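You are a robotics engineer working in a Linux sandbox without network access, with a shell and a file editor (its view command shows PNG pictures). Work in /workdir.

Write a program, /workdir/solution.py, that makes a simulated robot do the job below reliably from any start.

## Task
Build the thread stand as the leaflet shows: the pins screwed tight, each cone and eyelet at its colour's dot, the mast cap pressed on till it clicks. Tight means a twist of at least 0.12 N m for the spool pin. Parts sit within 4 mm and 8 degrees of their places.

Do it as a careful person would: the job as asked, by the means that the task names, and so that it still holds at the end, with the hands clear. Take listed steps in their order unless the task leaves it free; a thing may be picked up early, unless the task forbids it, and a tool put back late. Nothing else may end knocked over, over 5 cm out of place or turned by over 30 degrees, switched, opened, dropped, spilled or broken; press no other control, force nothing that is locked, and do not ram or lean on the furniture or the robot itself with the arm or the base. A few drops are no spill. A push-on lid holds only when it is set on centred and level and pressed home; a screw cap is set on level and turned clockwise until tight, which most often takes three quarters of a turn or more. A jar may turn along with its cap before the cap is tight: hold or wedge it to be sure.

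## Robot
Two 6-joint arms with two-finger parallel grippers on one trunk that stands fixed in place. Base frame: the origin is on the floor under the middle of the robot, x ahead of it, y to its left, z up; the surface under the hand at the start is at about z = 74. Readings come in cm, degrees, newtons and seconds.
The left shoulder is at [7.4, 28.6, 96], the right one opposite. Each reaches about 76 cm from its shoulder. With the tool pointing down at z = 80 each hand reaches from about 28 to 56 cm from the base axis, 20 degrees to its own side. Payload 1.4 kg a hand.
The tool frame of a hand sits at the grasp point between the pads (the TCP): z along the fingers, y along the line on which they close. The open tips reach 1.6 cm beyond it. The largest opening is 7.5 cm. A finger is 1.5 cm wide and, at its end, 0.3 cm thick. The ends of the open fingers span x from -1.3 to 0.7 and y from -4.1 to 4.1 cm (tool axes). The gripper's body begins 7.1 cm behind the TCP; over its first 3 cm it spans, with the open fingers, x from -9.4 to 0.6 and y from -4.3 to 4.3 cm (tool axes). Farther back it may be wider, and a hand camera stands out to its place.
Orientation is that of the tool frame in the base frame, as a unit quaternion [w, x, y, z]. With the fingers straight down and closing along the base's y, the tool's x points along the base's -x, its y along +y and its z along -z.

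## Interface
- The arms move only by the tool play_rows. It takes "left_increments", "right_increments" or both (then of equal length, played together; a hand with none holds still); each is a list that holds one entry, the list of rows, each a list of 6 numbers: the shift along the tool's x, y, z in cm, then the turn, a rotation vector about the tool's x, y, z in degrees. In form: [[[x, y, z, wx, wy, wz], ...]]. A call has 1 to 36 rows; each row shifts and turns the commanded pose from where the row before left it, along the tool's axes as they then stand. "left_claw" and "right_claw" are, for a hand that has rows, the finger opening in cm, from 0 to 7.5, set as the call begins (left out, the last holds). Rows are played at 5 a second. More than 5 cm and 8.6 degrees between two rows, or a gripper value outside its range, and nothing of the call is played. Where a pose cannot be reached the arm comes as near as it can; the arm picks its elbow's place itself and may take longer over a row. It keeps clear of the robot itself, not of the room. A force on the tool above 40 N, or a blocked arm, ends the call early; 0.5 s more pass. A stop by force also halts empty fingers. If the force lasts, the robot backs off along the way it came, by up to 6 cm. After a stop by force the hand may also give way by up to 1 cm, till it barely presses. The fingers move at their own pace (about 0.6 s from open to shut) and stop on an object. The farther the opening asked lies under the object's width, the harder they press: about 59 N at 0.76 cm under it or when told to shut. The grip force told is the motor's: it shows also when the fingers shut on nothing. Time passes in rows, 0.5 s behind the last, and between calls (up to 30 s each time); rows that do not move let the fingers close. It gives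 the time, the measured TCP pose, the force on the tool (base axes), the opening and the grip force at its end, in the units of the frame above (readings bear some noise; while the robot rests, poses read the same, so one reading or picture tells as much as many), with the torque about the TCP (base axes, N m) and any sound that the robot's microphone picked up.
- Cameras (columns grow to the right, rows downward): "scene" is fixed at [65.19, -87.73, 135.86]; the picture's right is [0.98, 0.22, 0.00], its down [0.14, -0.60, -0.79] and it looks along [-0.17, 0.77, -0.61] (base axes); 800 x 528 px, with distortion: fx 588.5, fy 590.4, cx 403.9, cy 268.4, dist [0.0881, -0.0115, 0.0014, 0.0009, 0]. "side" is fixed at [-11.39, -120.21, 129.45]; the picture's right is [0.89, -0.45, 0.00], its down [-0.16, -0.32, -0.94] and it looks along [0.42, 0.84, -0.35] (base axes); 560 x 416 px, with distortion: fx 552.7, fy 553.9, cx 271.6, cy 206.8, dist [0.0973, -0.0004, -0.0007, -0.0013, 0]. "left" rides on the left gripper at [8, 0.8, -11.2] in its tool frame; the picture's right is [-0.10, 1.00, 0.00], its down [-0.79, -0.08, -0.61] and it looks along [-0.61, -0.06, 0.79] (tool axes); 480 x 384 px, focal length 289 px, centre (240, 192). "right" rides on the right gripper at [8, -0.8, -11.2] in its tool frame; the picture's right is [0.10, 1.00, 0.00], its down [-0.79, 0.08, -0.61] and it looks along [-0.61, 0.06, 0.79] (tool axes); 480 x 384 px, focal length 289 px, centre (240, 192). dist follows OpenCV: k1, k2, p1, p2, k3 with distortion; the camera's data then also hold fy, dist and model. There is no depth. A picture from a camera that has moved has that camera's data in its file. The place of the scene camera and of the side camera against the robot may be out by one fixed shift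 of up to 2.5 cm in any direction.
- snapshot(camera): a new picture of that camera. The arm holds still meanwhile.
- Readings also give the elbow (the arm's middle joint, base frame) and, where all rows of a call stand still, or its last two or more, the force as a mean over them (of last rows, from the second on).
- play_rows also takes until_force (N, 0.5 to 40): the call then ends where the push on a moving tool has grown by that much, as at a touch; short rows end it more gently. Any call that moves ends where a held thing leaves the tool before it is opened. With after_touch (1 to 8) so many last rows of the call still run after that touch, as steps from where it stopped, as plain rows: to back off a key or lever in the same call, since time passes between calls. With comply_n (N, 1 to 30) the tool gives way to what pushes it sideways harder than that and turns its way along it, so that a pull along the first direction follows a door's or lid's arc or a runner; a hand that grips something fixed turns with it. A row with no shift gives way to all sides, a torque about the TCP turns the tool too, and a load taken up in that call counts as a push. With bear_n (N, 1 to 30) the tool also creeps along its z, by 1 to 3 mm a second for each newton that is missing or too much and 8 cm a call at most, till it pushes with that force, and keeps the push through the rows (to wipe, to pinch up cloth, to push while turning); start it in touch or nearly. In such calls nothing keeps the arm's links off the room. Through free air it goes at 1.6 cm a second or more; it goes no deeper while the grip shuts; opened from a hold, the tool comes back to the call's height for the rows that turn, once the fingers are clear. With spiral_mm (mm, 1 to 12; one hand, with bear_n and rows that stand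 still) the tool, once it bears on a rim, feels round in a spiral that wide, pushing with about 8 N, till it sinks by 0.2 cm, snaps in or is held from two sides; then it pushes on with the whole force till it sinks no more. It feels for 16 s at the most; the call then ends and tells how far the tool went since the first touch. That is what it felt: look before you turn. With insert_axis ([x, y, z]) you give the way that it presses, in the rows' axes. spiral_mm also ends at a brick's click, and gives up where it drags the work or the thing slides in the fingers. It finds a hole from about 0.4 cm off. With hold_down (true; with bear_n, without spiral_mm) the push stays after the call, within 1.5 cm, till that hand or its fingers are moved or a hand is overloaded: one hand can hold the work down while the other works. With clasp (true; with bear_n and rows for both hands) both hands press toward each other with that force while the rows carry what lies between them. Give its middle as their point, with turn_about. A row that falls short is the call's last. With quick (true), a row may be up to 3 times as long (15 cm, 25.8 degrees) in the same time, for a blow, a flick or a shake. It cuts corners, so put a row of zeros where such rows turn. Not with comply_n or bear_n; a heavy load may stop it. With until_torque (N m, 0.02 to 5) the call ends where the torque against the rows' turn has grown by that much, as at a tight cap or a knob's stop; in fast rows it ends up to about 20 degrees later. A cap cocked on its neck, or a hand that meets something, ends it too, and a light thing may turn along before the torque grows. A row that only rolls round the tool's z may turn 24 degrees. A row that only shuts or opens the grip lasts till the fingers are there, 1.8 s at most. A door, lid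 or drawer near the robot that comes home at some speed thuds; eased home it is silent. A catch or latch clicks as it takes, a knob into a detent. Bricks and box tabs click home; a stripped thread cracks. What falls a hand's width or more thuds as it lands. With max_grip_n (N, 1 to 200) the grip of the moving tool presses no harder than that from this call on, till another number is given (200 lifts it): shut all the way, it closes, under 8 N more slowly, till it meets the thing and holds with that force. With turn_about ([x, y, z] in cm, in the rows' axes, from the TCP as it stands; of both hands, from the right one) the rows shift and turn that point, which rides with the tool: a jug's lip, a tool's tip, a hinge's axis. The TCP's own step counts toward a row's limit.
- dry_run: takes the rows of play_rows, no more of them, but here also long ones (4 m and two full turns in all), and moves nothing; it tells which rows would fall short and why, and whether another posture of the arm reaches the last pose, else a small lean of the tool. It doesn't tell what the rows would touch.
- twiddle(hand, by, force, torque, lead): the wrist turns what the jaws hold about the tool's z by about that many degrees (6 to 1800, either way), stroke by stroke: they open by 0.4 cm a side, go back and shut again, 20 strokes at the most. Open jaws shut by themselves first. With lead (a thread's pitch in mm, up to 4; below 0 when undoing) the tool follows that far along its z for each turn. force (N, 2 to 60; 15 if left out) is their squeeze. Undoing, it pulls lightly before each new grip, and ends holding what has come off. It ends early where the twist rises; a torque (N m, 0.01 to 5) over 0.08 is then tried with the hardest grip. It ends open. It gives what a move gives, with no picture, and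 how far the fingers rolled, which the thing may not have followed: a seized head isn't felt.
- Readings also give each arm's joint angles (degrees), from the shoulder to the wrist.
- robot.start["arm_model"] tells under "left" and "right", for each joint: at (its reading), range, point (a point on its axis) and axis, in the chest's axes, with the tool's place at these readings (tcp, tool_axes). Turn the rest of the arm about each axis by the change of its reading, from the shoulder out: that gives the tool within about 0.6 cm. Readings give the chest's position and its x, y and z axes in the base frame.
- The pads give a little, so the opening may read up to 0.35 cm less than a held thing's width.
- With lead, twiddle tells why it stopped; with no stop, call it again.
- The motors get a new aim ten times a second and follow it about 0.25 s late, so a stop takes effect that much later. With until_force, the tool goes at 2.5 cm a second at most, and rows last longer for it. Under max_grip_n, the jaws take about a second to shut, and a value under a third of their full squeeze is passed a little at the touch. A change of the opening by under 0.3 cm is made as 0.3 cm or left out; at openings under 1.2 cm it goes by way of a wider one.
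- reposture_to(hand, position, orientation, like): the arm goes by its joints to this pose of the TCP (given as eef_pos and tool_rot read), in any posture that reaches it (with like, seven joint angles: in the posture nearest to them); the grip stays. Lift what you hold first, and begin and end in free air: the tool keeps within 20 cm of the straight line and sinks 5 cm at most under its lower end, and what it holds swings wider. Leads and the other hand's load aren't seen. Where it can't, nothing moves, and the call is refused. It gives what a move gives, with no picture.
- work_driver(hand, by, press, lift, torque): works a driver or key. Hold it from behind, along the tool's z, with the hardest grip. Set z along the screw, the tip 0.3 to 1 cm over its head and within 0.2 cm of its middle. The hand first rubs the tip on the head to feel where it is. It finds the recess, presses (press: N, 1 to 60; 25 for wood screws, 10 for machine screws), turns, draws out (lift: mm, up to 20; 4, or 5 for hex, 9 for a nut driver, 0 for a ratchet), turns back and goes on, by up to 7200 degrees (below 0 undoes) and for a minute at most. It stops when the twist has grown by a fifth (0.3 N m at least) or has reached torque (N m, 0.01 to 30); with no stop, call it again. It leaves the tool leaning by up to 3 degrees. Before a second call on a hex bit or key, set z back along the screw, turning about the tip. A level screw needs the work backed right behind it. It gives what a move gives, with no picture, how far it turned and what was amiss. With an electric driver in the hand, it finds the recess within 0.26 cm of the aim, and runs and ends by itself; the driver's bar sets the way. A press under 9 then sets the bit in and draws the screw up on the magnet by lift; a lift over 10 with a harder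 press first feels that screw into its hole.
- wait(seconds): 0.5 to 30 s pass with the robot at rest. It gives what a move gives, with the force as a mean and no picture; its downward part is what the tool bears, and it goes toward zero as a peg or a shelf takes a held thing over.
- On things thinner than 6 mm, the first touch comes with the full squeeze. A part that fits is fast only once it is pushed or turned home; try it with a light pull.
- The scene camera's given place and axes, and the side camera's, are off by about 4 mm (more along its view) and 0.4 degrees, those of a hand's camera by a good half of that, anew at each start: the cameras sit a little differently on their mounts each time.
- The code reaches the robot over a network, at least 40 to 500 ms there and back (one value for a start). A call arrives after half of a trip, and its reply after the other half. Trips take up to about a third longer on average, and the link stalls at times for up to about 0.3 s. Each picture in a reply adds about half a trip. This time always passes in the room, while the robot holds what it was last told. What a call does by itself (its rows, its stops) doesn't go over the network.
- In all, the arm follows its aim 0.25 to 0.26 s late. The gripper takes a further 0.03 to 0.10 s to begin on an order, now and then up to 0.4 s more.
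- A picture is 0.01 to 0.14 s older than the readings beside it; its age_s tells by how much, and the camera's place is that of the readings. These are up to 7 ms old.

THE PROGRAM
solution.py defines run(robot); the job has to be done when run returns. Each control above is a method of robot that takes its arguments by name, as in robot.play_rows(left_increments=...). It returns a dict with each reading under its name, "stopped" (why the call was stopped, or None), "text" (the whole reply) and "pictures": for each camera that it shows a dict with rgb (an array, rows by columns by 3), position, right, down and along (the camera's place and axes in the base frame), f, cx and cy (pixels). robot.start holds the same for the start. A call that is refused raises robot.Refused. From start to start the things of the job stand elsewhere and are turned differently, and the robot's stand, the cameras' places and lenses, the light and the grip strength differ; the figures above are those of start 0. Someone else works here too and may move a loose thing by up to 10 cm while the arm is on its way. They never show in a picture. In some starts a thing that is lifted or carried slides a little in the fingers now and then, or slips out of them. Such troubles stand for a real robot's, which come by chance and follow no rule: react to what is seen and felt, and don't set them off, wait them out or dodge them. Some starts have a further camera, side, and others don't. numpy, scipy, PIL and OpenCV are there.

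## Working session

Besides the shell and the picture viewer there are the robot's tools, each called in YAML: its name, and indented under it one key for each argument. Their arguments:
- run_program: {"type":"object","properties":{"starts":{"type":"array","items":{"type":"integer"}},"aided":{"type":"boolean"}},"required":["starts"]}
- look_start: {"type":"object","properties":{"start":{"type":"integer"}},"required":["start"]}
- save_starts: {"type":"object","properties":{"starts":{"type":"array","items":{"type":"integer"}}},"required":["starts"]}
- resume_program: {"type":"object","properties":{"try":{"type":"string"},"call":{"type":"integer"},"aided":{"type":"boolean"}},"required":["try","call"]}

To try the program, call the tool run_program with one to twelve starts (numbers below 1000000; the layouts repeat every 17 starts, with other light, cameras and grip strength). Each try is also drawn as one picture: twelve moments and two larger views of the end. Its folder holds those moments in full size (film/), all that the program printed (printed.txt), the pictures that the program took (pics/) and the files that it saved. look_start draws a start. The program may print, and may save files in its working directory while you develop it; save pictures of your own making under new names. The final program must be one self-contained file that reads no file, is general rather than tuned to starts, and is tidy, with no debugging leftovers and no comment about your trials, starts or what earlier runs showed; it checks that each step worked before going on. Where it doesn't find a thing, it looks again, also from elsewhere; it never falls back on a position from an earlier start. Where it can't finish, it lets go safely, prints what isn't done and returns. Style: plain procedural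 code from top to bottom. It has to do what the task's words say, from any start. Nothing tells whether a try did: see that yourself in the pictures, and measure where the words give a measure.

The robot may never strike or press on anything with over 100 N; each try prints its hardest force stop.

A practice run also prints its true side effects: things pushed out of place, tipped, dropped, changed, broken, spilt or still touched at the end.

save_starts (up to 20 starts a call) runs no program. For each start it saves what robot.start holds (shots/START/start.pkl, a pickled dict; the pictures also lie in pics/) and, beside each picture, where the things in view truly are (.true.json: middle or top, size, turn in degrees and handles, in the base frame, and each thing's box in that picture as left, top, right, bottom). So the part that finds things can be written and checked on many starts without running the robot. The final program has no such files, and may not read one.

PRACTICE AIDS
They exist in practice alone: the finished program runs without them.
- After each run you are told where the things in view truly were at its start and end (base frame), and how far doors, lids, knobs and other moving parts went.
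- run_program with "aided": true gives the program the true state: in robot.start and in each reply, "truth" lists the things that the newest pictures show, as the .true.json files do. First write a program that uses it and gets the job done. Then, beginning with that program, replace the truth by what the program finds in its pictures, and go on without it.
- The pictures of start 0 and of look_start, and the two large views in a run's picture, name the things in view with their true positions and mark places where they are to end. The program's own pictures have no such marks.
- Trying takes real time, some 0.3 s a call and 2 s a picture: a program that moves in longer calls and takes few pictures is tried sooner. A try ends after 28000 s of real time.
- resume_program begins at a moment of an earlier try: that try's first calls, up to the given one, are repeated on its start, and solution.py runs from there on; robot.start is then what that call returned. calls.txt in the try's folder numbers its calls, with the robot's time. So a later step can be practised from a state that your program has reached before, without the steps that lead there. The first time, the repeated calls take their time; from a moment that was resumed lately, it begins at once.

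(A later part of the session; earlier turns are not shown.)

```bash
cd /workdir && ls && wc -l src/*.py && ls runs
```

```text
__pycache__
dev.py
f1.py
f2.py
f3.py
lay.py
mk.sh
mont.py
old
pics
runs
shots
showlog.py
solution.py
src
start0
v
  175 src/a_kin.py
   65 src/b_move.py
  231 src/c_vis.py
  117 src/d_cal.py
   71 src/e_parts.py
  133 src/f_plan.py
    7 src/t4.py
   32 src/t5.py
   28 src/t6.py
   22 src/t7.py
   31 src/t8.py
   19 src/t9.py
   23 src/tlib.py
   49 src/x_dev.py
 1003 total
002_start0
003_start0
004_start0
004_start16
004_start4
004_start7
005_start0
006_start0
006_start15
007_start15
008_start15
009_start15
010_start15
011_start15
012_start15
013_start15
014_start15
015_start15
```

```bash
cd /workdir && cat src/a_kin.py src/b_move.py src/c_vis.py
```

```text
import cv2
import numpy as np
from scipy.optimize import least_squares
from scipy.spatial.transform import Rotation

# Lengths are in cm, angles in degrees, poses are 4 x 4 matrices in the base frame.
X, Y, Z = np.eye(3)
SIDE = {'left': 1, 'right': -1}
TABLE = 74.0
CLEAR = 91.5                    # height of the TCP at which it passes over all loose parts
state = {}                      # the robot, its last reply, its calibration and the parts' places


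# ---------------------------------------------------------------- poses

def rot(axis, degrees):
    return cv2.Rodrigues(np.radians(degrees) * np.asarray(axis, float))[0]


def pose(p=(0, 0, 0), R=None):
    T = np.eye(4)
    T[:3, 3] = p
    if R is not None:
        T[:3, :3] = R
    return T


def inv(T):
    return pose(-T[:3, :3].T @ T[:3, 3], T[:3, :3].T)


def apply(T, points):
    return np.asarray(points, float) @ T[:3, :3].T + T[:3, 3]


def twist(x):
    return pose(x[:3], rot(x[3:6], 1))


def untwist(T):
    return np.r_[T[:3, 3], Rotation.from_matrix(T[:3, :3]).as_rotvec(degrees=True)]


def shifted(T, shift):
    return pose(shift) @ T


def upright(x, y, yaw=0.0, z=TABLE):
    return pose((x, y, z), rot(Z, yaw))


def heading(v):
    return np.degrees(np.arctan2(v[1], v[0]))


def wrap(degrees):
    return (degrees + 180) % 360 - 180


def norm(v):
    return np.linalg.norm(v, axis=-1)


def tool(p, toward, tilt=0.0):
    """Fingers down, leaning by tilt toward the heading that the hand camera faces."""
    return pose(p, rot(Z, toward) @ rot(Y, 180 - tilt))


# ---------------------------------------------------------------- the arms

WRIST_TO_TCP = np.array([4.4, 0, 16.64])
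# The readings' errors: six joint offsets, shift and lean of the arm's foot, sag and play of
# the wrist, and the camera's shift and turn on its mount.
ERROR_MEAN = np.r_[0, .5, 0, 0, 0, 0, 0, 0, -.1, 0, -1.3, .2, .15, .18, np.zeros(6)]
ERROR_SPREAD = np.r_[.6, .5, .5, 3, 2, 2, .25, .25, .2, .3, .5, .2, .15, .05, [.17] * 3, [.2] * 3]


def shoulder(hand):
    return np.array([6, 30 * SIDE[hand], 96.0])


def arm_points(hand, q):
    """The tool's pose, and the places of elbow, wrist pitch joint and wrist."""
    R = rot(Z, q[0])
    elbow = shoulder(hand) + 2 * R[:, 0] + 26.4 * (R @ rot(Y, q[1]))[:, 2]
    bend = elbow + R @ rot(Y, q[1] + q[2]) @ [-6, 0, 24.5]
    R = R @ rot(Y, q[1] + q[2] + q[3])
    wrist = bend + 7.39 * R[:, 2]
    R = R @ rot(X, q[4]) @ rot(Z, q[5])
    return pose(wrist + R @ WRIST_TO_TCP, R), elbow, bend, wrist


def forward(hand, q):
    return arm_points(hand, q)[0]


def inverse(hand, T):
    """Joint angles for a pose, NaN where the arm is too short."""
    w = T[:3, 3] - T[:3, :3] @ WRIST_TO_TCP - shoulder(hand)
    R = rot(Z, -heading(w)) @ T[:3, :3]
    pitch = np.arctan2(-R[0, 2], -R[2, 2]) + np.pi
    r, h = np.hypot(w[0], w[1]) - 2 - 7.39 * np.sin(pitch), w[2] - 7.39 * np.cos(pitch)
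    upper, fore = 26.4, np.hypot(6, 24.5)
    c = (r * r + h * h - upper ** 2 - fore ** 2) / (2 * upper * fore)
    if abs(c) > 1:
        return np.full(6, np.nan)
    q1 = np.arctan2(r, h) - np.arctan2(fore * np.sqrt(1 - c * c), upper + fore * c)
    q2 = np.arccos(c) + np.arctan2(6, 24.5)
    return np.degrees([np.arctan2(w[1], w[0]), q1, q2, pitch - q1 - q2,
                       -np.arcsin(np.clip(R[1, 2], -1, 1)), np.arctan2(R[1, 0], R[1, 1])])


def margin(q):
    """Degrees left to the nearest joint stop."""
    room = np.minimum(q - [-120, -60, 20, -88, -88, -118], [120, 118, 172, 88, 88, 118] - q)
    return -99.0 if np.isnan(room).any() else room.min()


def joint_errors(q, e):
    pitch, lean = np.radians([q[1] + q[2] + q[3], q[4]])
    on_pitch = np.sin(pitch) * (1.0 + 0.52 * np.cos(lean))
    on_lean = np.sin(lean) * np.cos(pitch) * 0.52
    return e[:6] + [0, 0, 0, e[11] * on_pitch + e[12] * np.tanh(on_pitch / .1),
                    e[13] * np.tanh(on_lean / .1), 0]


def arm_foot(hand, e):
    """The foot's error. The readings are right about the TCP in the middle of the arm's range."""
    q = np.array([0, 25, 95, 60, 0, 0.0])
    lean = pose(shoulder(hand)) @ twist(np.r_[0, 0, 0, e[9:11], 0]) @ pose(-shoulder(hand))
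    return shifted(lean, e[6:9] + (forward(hand, q) - lean @ forward(hand, q + e[:6]))[:3, 3])


def true_tool(hand, q, e=None):
    e = state['error'][hand] if e is None else e
    return arm_foot(hand, e) @ forward(hand, q + joint_errors(q, e))


def true_camera(hand, q, e=None):
    e = state['error'][hand] if e is None else e
    return true_tool(hand, q, e) @ state['mount'][hand] @ twist(e[14:])


def joints_for(hand, T):
    """The joint readings at which the tool truly stands at T."""
    q = inverse(hand, inv(state['foot'][hand]) @ T)
    e = state['error'][hand]
    return q - joint_errors(q - e[:6], e)


def set_error(hand, e):
    state['error'][hand] = e
    state['foot'][hand] = arm_foot(hand, e)


def read_pose(hand):
    w, x, y, z = state['reply'][hand + '_tool_rot']
    return pose(state['reply'][hand + '_eef_pos'], Rotation.from_quat([x, y, z, w]).as_matrix())


def joints(hand):
    return inverse(hand, read_pose(hand))


def here(hand):
    return true_tool(hand, joints(hand))


def width(hand):
    return state['reply'][hand + '_width']


def bearing(hand, p):
    return heading(p[:2] - shoulder(hand)[:2])


# ---------------------------------------------------------------- moving

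def command(name, **arguments):
    state['reply'] = getattr(state['robot'], name)(**arguments)
    return state['reply']


def play(hand, path, claw=None, **options):
    """Leads the arm through joint readings, one a row, from where it was last told to be."""
    if claw is not None:
        options[hand + '_claw'] = float(np.clip(claw, 0, 7.5))
    poses = [state['told'][hand]] + [forward(hand, q) for q in path]
    rows = [untwist(inv(A) @ B).tolist() for A, B in zip(poses, poses[1:])]
    state['told'][hand] = poses[-1]
    for i in range(0, len(rows), 36):
        reply = command('play_rows', **{hand + '_increments': [rows[i:i + 36]]}, **options)
        if reply['stopped']:
            state['told'][hand] = read_pose(hand)
            break
    return reply


def told(hand):
    return true_tool(hand, inverse(hand, state['told'][hand]))


def line(hand, A, B, step=3.0):
    d = untwist(inv(A) @ B)
    n = int(max(1, np.ceil(norm(d[:3]) / step), np.ceil(norm(d[3:]) / 6)))
    return [joints_for(hand, A @ twist(d * k / n)) for k in range(1, n + 1)]


def swing(hand, qa, qb, step=4.0):
    """A path that is straight in the joints."""
    for n in range(1, 200):
        path = [qa + (qb - qa) * k / n for k in range(n + 1)]
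        poses = [forward(hand, q) for q in path]
        rows = np.array([untwist(inv(A) @ B) for A, B in zip(poses, poses[1:])])
        if norm(rows[:, :3]).max() < step and norm(rows[:, 3:]).max() < 8:
            break
    return path[1:]


def straight(hand, T, step=3.0, **options):
    return play(hand, line(hand, told(hand), T, step), **options)


def go(hand, T, **options):
    state['told'][hand] = read_pose(hand)
    return play(hand, swing(hand, joints(hand), joints_for(hand, T)), **options)


def settle(hand, T, within=0.05):
    for _ in range(3):
        off = untwist(inv(here(hand)) @ T)
        if norm(off[:3]) < within and norm(off[3:]) < 0.5:
            break
        state['told'][hand] = read_pose(hand)
        straight(hand, T)


def grip(hand, opening, **options):
    play(hand, [inverse(hand, state['told'][hand])] * 2, claw=opening, **options)
    return width(hand)

# ---------------------------------------------------------------- shapes

def prism(lo, hi, edges='outline'):
    """A convex solid between two rings. edges: which of its edges to look for in pictures."""
    lo, hi = np.array(lo, float), np.array(hi, float)
    n = np.cross(np.roll(lo, -1, 0) - lo, hi - lo)
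    n /= norm(n)[:, None]
    planes = np.r_[np.c_[n, -(n * lo).sum(1)], [[0, 0, -1, lo[0, 2]], [0, 0, 1, -hi[0, 2]]]]
    return dict(lo=lo, hi=hi, planes=planes, edges=edges, flat=hi[0, 2] - lo[0, 2] < .01)


def solid(z0, z1, r0, r1=None, a=0.0, b=0.0, at=(0.0, 0.0), edges='outline'):
    """A cylinder or cone, drawn out by a along x and b along y; a flat mark if z0 == z1."""
    t = (np.arange(40) + .5) * np.pi / 20
    u = np.c_[np.cos(t), np.sin(t)]
    core = at + np.sign(u) * [a, b]
    return prism(np.c_[core + r0 * u, np.full(40, z0)],
                 np.c_[core + (r1 or r0) * u, np.full(40, max(z1, z0 + 1e-3))], edges)


def rectangle(x0, x1, y0, y1, z):
    y0, y1 = sorted((y0, y1))
    return [[x1, y0, z], [x1, y1, z], [x0, y1, z], [x0, y0, z]]


def box(x0, x1, y0, y1, z0, z1, edges='outline'):
    return prism(rectangle(x0, x1, y0, y1, z0), rectangle(x0, x1, y0, y1, z1), edges)


def gripper(opening, tip=1.4):
    shape = [box(-9.4, .7, -4.4, 4.4, -10, -6.1, None)]
    for s in (1, -1):
        rings = [rectangle(back, .63, s * (opening / 2 + inner), s * (opening / 2 + outer), z)
                 for back, inner, outer, z in ((-9.4, .1, 2.4, -6.1), (-6.3, .1, 2.3, -4.9),
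                                               (-3.1, -.03, .76, -1.5), (-1.73 + .907 * tip, -.03, .49 - .186 * tip, tip))]
        shape += [prism(*rings[:2], None), prism(*rings[1:3], None), prism(*rings[2:], 'top')]
    return shape


COLOURS = ('yellow', 'green', 'red', 'blue')
STUDS = np.array([[x, -.8, 1.6] for x in (-12, -4, 4, 12)])
SOCKET = np.array([0, 4.4, 4.4])
BASE = ([solid(.39, 1.6, 2, a=14.4, b=4.13),
         solid(1.6, 4.4, 1.16, a=.48, at=SOCKET[:2], edges='top'),
         solid(4.41, 4.41, .78, a=.48, at=SOCKET[:2])]
        + [solid(1.61, 1.61, .8, at=(x, -5)) for x in STUDS[:, 0]]
        + [solid(1.6, 2.42, .27, at=p[:2]) for p in STUDS])


def hidden(points, eye, planes, slack=0.03):
    """Which of the points a convex solid hides from the eye."""
    d0 = points @ planes[:, :3].T + planes[:, 3] + slack
    d1 = planes[:, :3] @ eye + planes[:, 3] + slack
    with np.errstate(all='ignore'):
        t = d0 / (d0 - d1)
    enter = np.where(d0 > 0, np.where(d1 > 0, 9, t), 0).max(1)
    leave = np.where((d0 <= 0) & (d1 > 0), t, 1).min(1)
    return enter < leave


def contour(shape, eye, gap):
    """Points along the outlines that the eye sees, their tangents and their solids' numbers."""
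    starts, ends, owners = [], [], []
    for k, s in enumerate(shape):
        facing = s['planes'][:, :3] @ eye + s['planes'][:, 3] > 0
        side, lo, hi = facing[:-2], s['lo'], s['hi']
        if s['flat']:
            edges = [(hi, np.roll(hi, -1, 0), np.full(len(hi), facing[-1]))]
        else:
            edges = [(lo, hi, side != np.roll(side, 1)),
                     (hi, np.roll(hi, -1, 0), side != facing[-1]),
                     (lo, np.roll(lo, -1, 0), side != facing[-2])]
            edges = {'outline': edges, 'top': edges[:2], 'foot': edges[::2], 'sides': edges[:1],
                     None: []}[s['edges']]
        for a, b, used in edges:
            starts.append(a[used])
            ends.append(b[used])
            owners.append(np.full(used.sum(), k))
    starts, ends, owners = map(np.concatenate, (starts, ends, owners))
    length = norm(ends - starts)
    reached = np.cumsum(length)
    at = np.arange(gap / 2, length.sum(), gap)
    i = np.searchsorted(reached, at)
    tangents = (ends - starts)[i] / length[i, None]
    points = ends[i] - tangents * (reached[i] - at)[:, None]
    seen = np.ones(len(points), bool)
    for s in shape:
        if not s['flat']:
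            seen[seen] = ~hidden(points[seen], eye, s['planes'])
    return points[seen], tangents[seen], owners[i][seen]


# ---------------------------------------------------------------- pictures

def camera_pose(picture):
    R = np.c_[picture['right'], picture['down'], picture['along']]
    return pose(picture['position'], Rotation.from_matrix(R).as_matrix())


def pixel(view, points):
    """Pixels of points given in the camera's frame."""
    return points[..., :2] / np.maximum(points[..., 2:], .5) * view['f'] + view['centre']


def silhouette(view, shape, C, grow=0):
    """The pixels that a shape covers. C is its pose in the camera's frame."""
    mask = np.zeros(view['rgb'].shape[:2], np.uint8)
    for s in shape:
        points = apply(C, np.r_[s['lo'], s['hi']])
        if points[:, 2].max() > 1:
            hull = cv2.convexHull(np.round(pixel(view, points) * 8).astype(np.int32))
            cv2.fillConvexPoly(mask, hull, 1, shift=3)
    return cv2.dilate(mask, np.ones((2 * grow + 1,) * 2)) > 0


def tool_in_camera(hand):
    return inv(state['mount'][hand] @ twist(state['error'][hand][14:]))


def make_view(hand, picture, opening):
    smooth = cv2.GaussianBlur(picture['rgb'].astype(np.float32), (0, 0), .7)
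    grey = smooth.mean(2, keepdims=True)
    view = dict(hand=hand, rgb=picture['rgb'], f=picture['f'], opening=opening,
                centre=np.array([picture['cx'], picture['cy']]) - .5,
                channels=np.concatenate([grey, 1.3 * (smooth - grey)], 2),
                q=inverse(hand, camera_pose(picture) @ inv(state['mount'][hand])))
    view['eye'] = true_camera(hand, view['q'])
    view['mask'] = silhouette(view, gripper(opening), tool_in_camera(hand), 3)
    view['mask'][300:] = True
    return view


def look(hand):
    picture = state['robot'].snapshot(camera=hand)['pictures'][hand]
    return make_view(hand, picture, width(hand))


def marks(view, shape, C, gap=3.0):
    """Outline points of a shape that are in sight: points, pixels, normals, solids' numbers."""
    eye = inv(C)[:3, 3]
    points, tangents, owners = contour(shape, eye, gap * max(.8 * norm(eye), 8) / view['f'])
    uv = pixel(view, apply(C, points))
    along = pixel(view, apply(C, points + .01 * tangents)) - uv
    normals = along[:, ::-1] * [1, -1] / (norm(along)[:, None] + 1e-9)
    h, w = view['mask'].shape
    ok = (apply(C, points)[:, 2] > 2) & (uv > 3).all(1) & (uv < [w - 4, h - 4]).all(1)
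    ok[ok] = ~view['mask'][uv[ok, 1].astype(int), uv[ok, 0].astype(int)]
    return points[ok], uv[ok], normals[ok], owners[ok]


def find_edges(view, uv, normals, reach):
    """How far along its normal the best edge lies from each pixel, and its contrast."""
    s = np.arange(-reach - 1, reach + 1.01, .5)
    profile = 0
    for aside in (-1, 0, 1):
        at = (uv + aside * normals[:, ::-1] * [1, -1])[:, None] + s[:, None] * normals[:, None]
        profile = profile + cv2.remap(view['channels'], at.astype(np.float32), None,
                                      cv2.INTER_LINEAR, borderMode=cv2.BORDER_REPLICATE) / 3
    step = norm(profile[:, 2:] - profile[:, :-2]) / (profile[..., 0].mean(1)[:, None] + 25)
    before, middle, after, s = step[:, :-2], step[:, 1:-1], step[:, 2:], s[2:-2]
    score = np.sqrt(middle) * (middle >= np.maximum(before, after)) * np.exp(-.5 * (s / reach) ** 2)
    best = np.arange(len(uv)), score.argmax(1)
    a, b, c = before[best], middle[best], after[best]
    return s[best[1]] + np.clip(.25 * (a - c) / (a - 2 * b + c - 1e-9), -.25, .25), b * (score[best] > 0)


def edge_directions(view):
    """Each pixel's edge direction as a vector of the doubled angle, shorter where it is faint."""
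    if 'directions' not in view:
        f = view['channels']
        gx, gy = (cv2.Sobel(f, cv2.CV_32F, *d) / 8 / (f[..., :1] + 25) for d in ((1, 0), (0, 1)))
        xx, yy, xy = (gx * gx).sum(2), (gy * gy).sum(2), (gx * gy).sum(2)
        d = np.dstack([xx - yy, 2 * xy]) / (xx + yy + .03 ** 2)[..., None]
        d[view['mask']] = 0
        view['directions'] = cv2.GaussianBlur(d, (0, 0), 1.2)
    return view['directions']


def best_shift(view, uv, normals, reach):
    """The shift in the picture that lays an outline best on the edges."""
    d = np.pad(edge_directions(view), ((reach, reach), (reach, reach), (0, 0)))
    score = np.zeros((2 * reach + 1,) * 2, np.float32)
    for (u, v), (a, b) in zip(np.round(uv).astype(int), normals):
        score += d[v:v + 2 * reach + 1, u:u + 2 * reach + 1] @ np.float32([a * a - b * b, 2 * a * b])
    row, column = np.unravel_index(score.argmax(), score.shape)
    return np.array([column - reach, row - reach])


def adjust(matches, x, spread, scale):
    """Robust least squares on (view, place, points, goal pixels, normals, weights)."""
    def misses(y):
        return np.concatenate([((pixel(view, apply(place(y), points)) - goal) * normals).sum(1)
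                               for view, place, points, goal, normals, _ in matches])
    weights = np.concatenate([m[5] for m in matches])
    for _ in range(3):
        r = misses(x)
        J = np.array([(misses(x + h) - r) / 1e-3 for h in np.eye(len(x)) * 1e-3]).T
        w = .1 * weights / (1 + (r / scale) ** 2) ** 2 / scale ** 2
        information = J.T @ (J * w[:, None]) + np.diag(spread ** -2.0)
        x = x - np.linalg.solve(information, J.T @ (w * r) + x / spread ** 2)
    return x, information, misses(x), weights


def fit(sights, spread, search=0, reaches=(6, 4, 2.5, 1.5)):
    """Finds the numbers x that lay shapes on the edges in pictures.

    sights holds (view, shape, place), where place(x) is the shape's pose in the camera's frame.
    Returns x, the share of the outlines that lies on edges, and the information about x.
    """
    spread = np.array(spread, float)
    x = np.zeros(len(spread))
    for reach in ([None] if search else []) + list(reaches):
        matches = []
        for view, shape, place in sights:
            points, uv, normals, _ = marks(view, shape, place(x))
            if len(points) < 8:
                continue
            if reach is None:
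                goal = uv + best_shift(view, uv, normals, search)
                matches += [(view, place, points, goal, np.tile(e, (len(uv), 1)), np.full(len(uv), 1e4))
                            for e in np.eye(2)]
            else:
                off, contrast = find_edges(view, uv, normals, reach)
                matches.append((view, place, points, uv + off[:, None] * normals, normals,
                                np.clip((contrast - .015) / .08, 0, 1)))
        if not matches:
            return x, 0.0, np.diag(spread ** -2.0)
        x, information, r, weights = adjust(matches, x, spread, .6 * reach if reach else 100)
    return x, np.mean((abs(r) < .7) * np.minimum(3 * weights, 1)), information
```

```bash
cd /workdir && cat src/d_cal.py src/e_parts.py src/f_plan.py
```

```text
# ---------------------------------------------------------------- calibration

def aim(hand, target, distance, toward, tilt, off_axis=22):
    """A pose from which the hand camera sees the target in the clear part of its picture."""
    R = tool((0, 0, 0), toward, tilt)[:3, :3]
    sight = state['mount'][hand][:3, 3] + distance * rot(Y, -off_axis)[:, 2]
    return pose(target - R @ sight, R)


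def measure_fingers(hand):
    """Measures where the open fingers lie in the camera's frame."""
    view = look(hand)
    view['mask'][:] = False
    view['mask'][200:] = True
    C = tool_in_camera(hand)
    x, match, information = fit([(view, gripper(view['opening']), lambda x: twist(x) @ C)],
                                [1] * 6, search=8, reaches=(4, 3, 2, 1.5))
    return twist(x) @ C, match, information


def measure_base(view, base, spread):
    """The base's pose in the camera's frame, with the match and the information."""
    best = None
    for turn, depth in ((0, 0), (3, 0), (-3, 0), (0, 1.2), (0, -1.2), (6, 0), (-6, 0)):
        C = twist([0, 0, depth, 0, 0, turn]) @ inv(true_camera(view['hand'], view['q'])) @ base
        x, match, information = fit([(view, BASE, lambda x: twist(x) @ C)],
                                    np.repeat([.4 * spread, spread], 3), search=int(12 * spread),
                                    reaches=(10, 10, 7, 7, 5, 3, 2, 1.5)[4 * (spread < 1.5):])
        if best is None or match > best[1]:
            best = twist(x) @ C, match, information
        if match > .85 or spread < 1.5:
            break
    return best


def bundle(fingers, sightings, base):
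    """Both arms' errors and the base's place that best explain all the measurements."""
    def weigh(measured, expected):
        C, _, information = measured
        spread = np.linalg.inv(information) + np.diag([.03] * 3 + [.06] * 3) ** 2
        return np.linalg.solve(np.linalg.cholesky(spread), untwist(C @ inv(expected)))

    def errors(x):
        lift = x[43] * np.eye(20)[8]
        return {hand: ERROR_MEAN + ERROR_SPREAD * x[20 * i:20 * i + 20] + lift
                for i, hand in enumerate(SIDE)}

    def misses(x):
        e, place = errors(x), base @ upright(*x[40:43], 0)
        r = [weigh(m, inv(state['mount'][hand] @ twist(e[hand][14:]))) for hand, m in fingers]
        r += [weigh(m, inv(true_camera(v['hand'], v['q'], e[v['hand']])) @ place) for v, m in sightings]
        return np.concatenate(r + [x[:40], x[40:] / [3, 3, 10, .5]])

    start = np.concatenate([(state['error'][hand] - ERROR_MEAN) / ERROR_SPREAD for hand in SIDE])
    result = least_squares(misses, np.r_[start, 0, 0, 0, 0], loss='soft_l1', f_scale=2.5, ftol=1e-4)
    for hand, e in errors(result.x).items():
        set_error(hand, e)
    return base @ upright(*result.x[40:43], 0)


def calibration_poses(hand, base, count=7):
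    """Postures that differ widely and show the whole base."""
    target = apply(base, [0, 0, 1.6])
    ends = apply(base, [[x, y, 1.6] for x in (-9, 9) for y in (-5, 5)])
    options = []
    for toward in range(-120, 121, 10):
        for tilt in range(-30, 51, 10):
            for distance in (26, 32, 38, 44):
                T = aim(hand, target, distance, toward, tilt, 22 if tilt < 15 else 18)
                q = joints_for(hand, T)
                lowest = apply(T, [[0, 0, 2], [-9.4, 0, -4.7], [10, 0, -11]])[:, 2].min()
                seen = apply(inv(T @ state['mount'][hand]), ends)
                seen = seen[:, :2] / seen[:, 2:]
                if (margin(q) > 6 and lowest > CLEAR - 3 and 20 < T[0, 3] < 58 and T[2, 3] < 106
                        and T[1, 3] * SIDE[hand] > -18 and abs(seen[:, 0]).max() < .85
                        and seen[:, 1].min() > -.72):
                    options.append(q)
    options = np.array(options)
    weight = np.array([1, 1, 1, 1.5, 1.5, .7])
    chosen = [options[norm(options[:, 4:]).argmin()]]
    while len(chosen) < count:
        chosen.append(options[np.min([norm((options - q) * weight) for q in chosen], 0).argmax()])
    return chosen[:1] + sorted(chosen[1:], key=lambda q: q[5])


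def park(hand):
    go(hand, tool((27, 40 * SIDE[hand], 99), 10 * SIDE[hand], 8))


def calibrate(base):
    fingers, views = [], []
    for hand in SIDE:
        park(hand)
    for hand in SIDE:
        fingers.append((hand, measure_fingers(hand)))
        grip(hand, 0)
    base = bundle(fingers, [], base)
    for hand in SIDE:
        for k, q in enumerate(calibration_poses(hand, base)):
            go(hand, true_tool(hand, q))
            view = look(hand)
            views.append((view, measure_base(view, base, 4 if k < 3 else 2)))
            base = bundle(fingers, [s for s in views if s[1][1] > .7], base)
        park(hand)
    views = [(view, max(m, measure_base(view, base, 1), key=lambda m: m[1])) for view, m in views]
    print('match', np.round([m[1] for _, m in fingers + views], 2))
    return bundle(fingers, [s for s in views if s[1][1] > .7], base)


def begin(robot):
    state.update(robot=robot, reply=robot.start, mount={}, error={}, foot={}, told={})
    for hand in SIDE:
        state['mount'][hand] = inv(read_pose(hand)) @ camera_pose(robot.start['pictures'][hand])
        state['told'][hand] = read_pose(hand)
        set_error(hand, ERROR_MEAN)



# ---------------------------------------------------------------- the parts

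PIN = [solid(0, 1.4, 1.09), solid(1.4, 7.75, .3, edges='sides'), solid(7.75, 8, .3, .16, edges='top')]
HOLDER = [solid(0, .32, 2.74), solid(.33, .33, 2.74), solid(.32, 3.72, 1.95, 1.68, edges='sides'),
          solid(3.72, 4.38, 1.68, 1.37, edges='sides'), solid(4.39, 4.39, 1.37), solid(4.39, 4.39, .36)]
CONE = [solid(0, 1.05, 2.25), solid(1.05, 9.8, 2.78, 2.05), solid(9.8, 10.2, 2.05, 1.73),
        solid(10.2, 11, 1.46, 1.42, edges='top'), solid(11.01, 11.01, 1.16)]
TUBE = [solid(0, 12.5, .69, a=.5), solid(12.51, 12.51, .45, a=.5)]
EXTENSION = [solid(0, .3, .26, .41, a=.5, edges='foot'), solid(.3, 2.4, .41, a=.5, edges='sides'),
             solid(2.4, 10.4, .7, a=.5), solid(10.4, 11.8, .38, a=.5, edges='top'),
             solid(11.8, 12.6, .27, edges='top')]
GUIDE = ([solid(0, 1.4, .92, a=.48, edges='top'), solid(1.41, 1.41, .42, a=.48)]
         + [prism(rectangle(*x, -.38, .38, .59), rectangle(*x, -.38, .38, .6))
            for x in ((-12.95, -1.4), (1.4, 12.95))]
         + [solid(0, .6, .74, at=(x, -1.04)) for x in STUDS[:, 0]]
         + [solid(.61, .61, .27, at=(x, -1.04)) for x in STUDS[:, 0]])
CAP = [solid(0, 1.45, .92), solid(1.45, 1.8, .92, .68, edges='top')]


def posed(shape, T, edges=True):
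    """A shape at a pose; without edges it only hides things."""
    return [dict(s, lo=apply(T, s['lo']), hi=apply(T, s['hi']), planes=s['planes'] @ inv(T),
                 edges=s['edges'] if edges else None) for s in shape if edges or not s['flat']]


def locate(views, shape, guess, spread, search=0, reaches=(6, 4, 2.5, 1.5)):
    """A part's pose from pictures; spread is how far it may lie from the guess, in its own axes."""
    sights = [(v, shape, lambda x, C=inv(v['eye']) @ guess: C @ twist(x)) for v in views]
    x, match, _ = fit(sights, np.maximum(spread, 1e-3), search, reaches)
    return guess @ twist(x), match


def skin(shape):
    """Points about a centimetre apart on a shape's sides and tops."""
    points = []
    for s in shape:
        lo, hi = s['lo'], s['hi']
        rings = [hi + (lo - hi) * t for t in np.linspace(0, 1, int(hi[0, 2] - lo[0, 2]) + 2)]
        rings += [hi + (hi.mean(0) - hi) * t for t in np.linspace(0, 1, 8)]
        points += [r + (np.roll(r, -1, 0) - r) * t for r in rings for t in np.linspace(0, 1, 30)]
    points = np.concatenate(points)
    return points[np.unique(np.round(points / .9), axis=0, return_index=True)[1]]


def grasp(height, toward, tilt, depth, across, cost=0.0, along=0.0):
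    """A way to hold a part: at a height on its axis, so deep along the fingers, so wide."""
    G = tool((along, 0, height), toward, tilt) @ pose((.4 * max(1 - depth, 0), 0, -depth))
    return dict(pose=G, across=across, cost=cost)


RACK = [box(-6.2, 6.2, -2.6, 2.6, 0, .8)] + [solid(.8, 3, 1.25, a=.5, at=(x, 0)) for x in (-3.2, 3.2)]
SHAPES = dict(base=BASE, pin=PIN, holder=HOLDER, cone=CONE, tube=TUBE, extension=EXTENSION,
              guide=GUIDE, cap=CAP, rack=RACK)
SKINS = {kind: skin(shape) for kind, shape in SHAPES.items()}
ROUND = range(0, 360, 15)
SPINS = dict(base=[0], pin=ROUND, holder=ROUND, cone=ROUND, tube=[0, 180], extension=[0, 180],
             guide=[0], cap=ROUND)
NUT_GRASPS = [grasp(.75 + t / 130, 0, t, 1, 2.15, t / 15) for t in (0, 10, 20, 30, 40)]
GRASPS = dict(
    base=[grasp(3.2, a, t, .6, 2.3, abs(t) / 60) for a in (0, 180) for t in range(-10, 51, 10)]
    + [grasp(3.2, a, t, .6, 3.25, .5 + abs(t) / 60) for a in (90, 270) for t in range(-10, 51, 10)],
    holder=[grasp(2.6, 0, t, .4, 3.5, abs(t - 25) / 40) for t in range(-5, 56, 10)],
    cone=[grasp(8, 0, t, -.4, 4.4, abs(t - 45) / 40) for t in range(5, 76, 10)],
    tube=[grasp(9.5, a, t, 0, w, c + abs(t - 45) / 40)
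          for a, w, c in ((0, 1.4, 0), (90, 2.4, 3)) for t in range(5, 76, 10)],
    extension=[grasp(7.5, a, t, 0, w, c + abs(t - 50) / 40)
               for a, w, c in ((0, 1.4, 0), (90, 2.4, 3)) for t in range(5, 76, 10)],
    guide=[grasp(.8 + t / 150, a, t, 1, 1.84, abs(t - 25) / 40) for a in (0, 180) for t in range(-10, 46, 5)],
    cap=[grasp(.85 + t / 150, 0, t, 1, 1.84, abs(t - 25) / 40) for t in range(0, 46, 5)])


# ---------------------------------------------------------------- keeping clear

BACK = 5.5                      # how far short of a part the open fingers stop for a look


def surroundings(*but):
    return np.concatenate([apply(part['pose'], SKINS[part['kind']]) for part in state['parts']
                           if not any(part is other for other in but)])


def hand_body(opening, kind=None, held=None):
    """Boxes round the hand without its very tips, its camera, and the part that it holds."""
    solids = gripper(opening, .5) + [box(-8, -.8, -3.6, 3.6, -19, -10), box(0, 8, -1.5, 1.5, -14, -11.4),
                                     box(7.8, 10.5, -2.1, 2.1, -13.8, -10.9)]
    frames = [np.eye(4)] * len(solids)
    if kind:
        solids.append(box(*np.c_[SKINS[kind].min(0), SKINS[kind].max(0)].ravel()))
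        frames.append(held)
    return (np.array([s['planes'] @ inv(T) for s, T in zip(solids, frames)]),
            np.array([apply(T, np.r_[s['lo'], s['hi']]) for s, T in zip(solids, frames)]))


def lowest(hand, q, body):
    return apply(true_tool(hand, q), body[1])[..., 2].min()


def gaps(hand, q, body, points):
    """How far each piece of the hand and the arm stays from the points and from the table."""
    planes, corners = body
    T = true_tool(hand, q)
    _, elbow, bend, wrist = arm_points(hand, q)
    balls = np.array([wrist, bend, .75 * bend + .25 * elbow, .5 * bend + .5 * elbow])
    near = np.r_[points[norm(points - (T[:3, 3] + wrist) / 2) < 24], [[0, 0, 0]]]
    inside = planes[..., :3] @ apply(inv(T), near).T + planes[..., 3:]
    return np.r_[np.minimum(inside.max(1).min(1), apply(T, corners)[..., 2].min(1) - TABLE),
                 norm(near - balls[:, None]).min(1) - 4.5]


def awkwardness(hand, T):
    q = joints_for(hand, T)
    room = margin(q)
    return np.inf if room < 1.5 else 6 / room + (q[4] / 60) ** 2 + (q[5] / 130) ** 2


def crowding(hand, T, body, points):
    d = gaps(hand, joints_for(hand, T), body, points)
    return np.inf if d.min() < .3 else (np.maximum(2 - d, 0) ** 2).sum()


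def best_end(hand, options, rise, body, points):
    """Of (tool pose, cost) options for taking or setting down, the number and cost of the best."""
    def way(T):
        return [T, shifted(T, rise * Z), T @ pose(-BACK * Z), T @ pose(-BACK / 2 * Z)]
    first = np.array([cost + awkwardness(hand, T) if abs(T[2, 1]) < .1 else np.inf for T, cost in options])
    best = None, np.inf
    for i in np.argsort(first):
        if first[i] >= best[1]:
            break
        poses = way(options[i][0])
        cost = first[i] + .5 * max(awkwardness(hand, T) for T in poses[1:3])
        for T in poses:
            cost += .5 * crowding(hand, T, body, points) if cost < best[1] else 0
        if cost < best[1]:
            best = i, cost
    return best


def plan_move(part, places, rise, hands=SIDE, grasps=None, spins=None):
    """The best hand and grasp to bring a part to one of the (pose, cost) places, or None."""
    kind, points = part['kind'], surroundings(part)
    turns = [pose(R=rot(Z, a)) for a in SPINS[kind]]
    ends = [(P @ turn, cost) for P, cost in places for turn in turns[::spins or 1]]
    best = dict(cost=np.inf)
    for hand in hands:
        for g in sorted(grasps or GRASPS[kind], key=lambda g: g['cost']):
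            starts = [(part['pose'] @ turn @ g['pose'], g['cost']) for turn in turns]
            i, taking = best_end(hand, starts, lift_of(part), hand_body(g['across'] + 2), points)
            if taking < best['cost']:
                j, setting = best_end(hand, [(P @ g['pose'], cost) for P, cost in ends], rise,
                                      hand_body(g['across'] + 1.2), points)
                if taking + setting < best['cost']:
                    best = dict(cost=taking + setting, hand=hand, grasp=g, turn=turns[i], place=ends[j][0])
    return best if 'hand' in best else None


def lift_of(part):
    return 4.0 if part['kind'] in ('tube', 'extension') else 2.5


def raised(hand, q, body):
    """The posture with the shoulder drawn back till the hand passes over the loose parts."""
    while lowest(hand, q, body) < TABLE + 13 and q[1] > -40:
        q = q + [0, -2, .7, 0, 0, 0]
    return q


def route(hand, goal, body, points):
    """A path of joint readings that passes over and between the parts."""
    start = joints(hand)
    random = np.random.default_rng(0)
    (a, room_a), (b, room_b) = ((forward(hand, q)[:3, 3], gaps(hand, q, body, points).min())
                                for q in (start, goal))
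    best = -np.inf, None
    for attempt in range(-1 if norm(a - b) < 10 else 0, 80):
        vias = [raised(hand, q, body) for q in (start, goal)] if attempt >= 0 else []
        if attempt > 0:
            vias.insert(1, np.mean(vias, 0))
            vias = [q + min(attempt / 20, 1.5) * size * random.normal([0, -6, 6, 0, 0, 0], [6, 6, 9, 8, 5, 5])
                    for q, size in zip(vias, (1, 1.5, 1))]
        if any(margin(q) < 1 for q in vias):
            continue
        stops = [start] + vias + [goal]
        path = [q for p, r in zip(stops, stops[1:]) if norm(p - r) > 0 for q in swing(hand, p, r, 3)]
        spare = 0
        for q in path:
            p = forward(hand, q)[:3, 3]
            wanted = min(2.5, room_a + .15 * norm(p - a), room_b + .15 * norm(p - b))
            spare = min(spare, gaps(hand, q, body, points).min() - wanted)
            if spare < best[0]:
                break
        best = max(best, (spare, path), key=lambda option: option[0])
        if best[0] > -.3:
            break
    return best[1]


def travel(hand, T, part=None, claw=None):
    """Goes to a pose by a clear way, with the part that the hand holds, if any."""
    body = hand_body(max(width(hand), claw or 0), *((part['kind'], part['held']) if part else ()))
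    state['told'][hand] = read_pose(hand)
    return play(hand, route(hand, joints_for(hand, T), body, surroundings(part)), claw)
```

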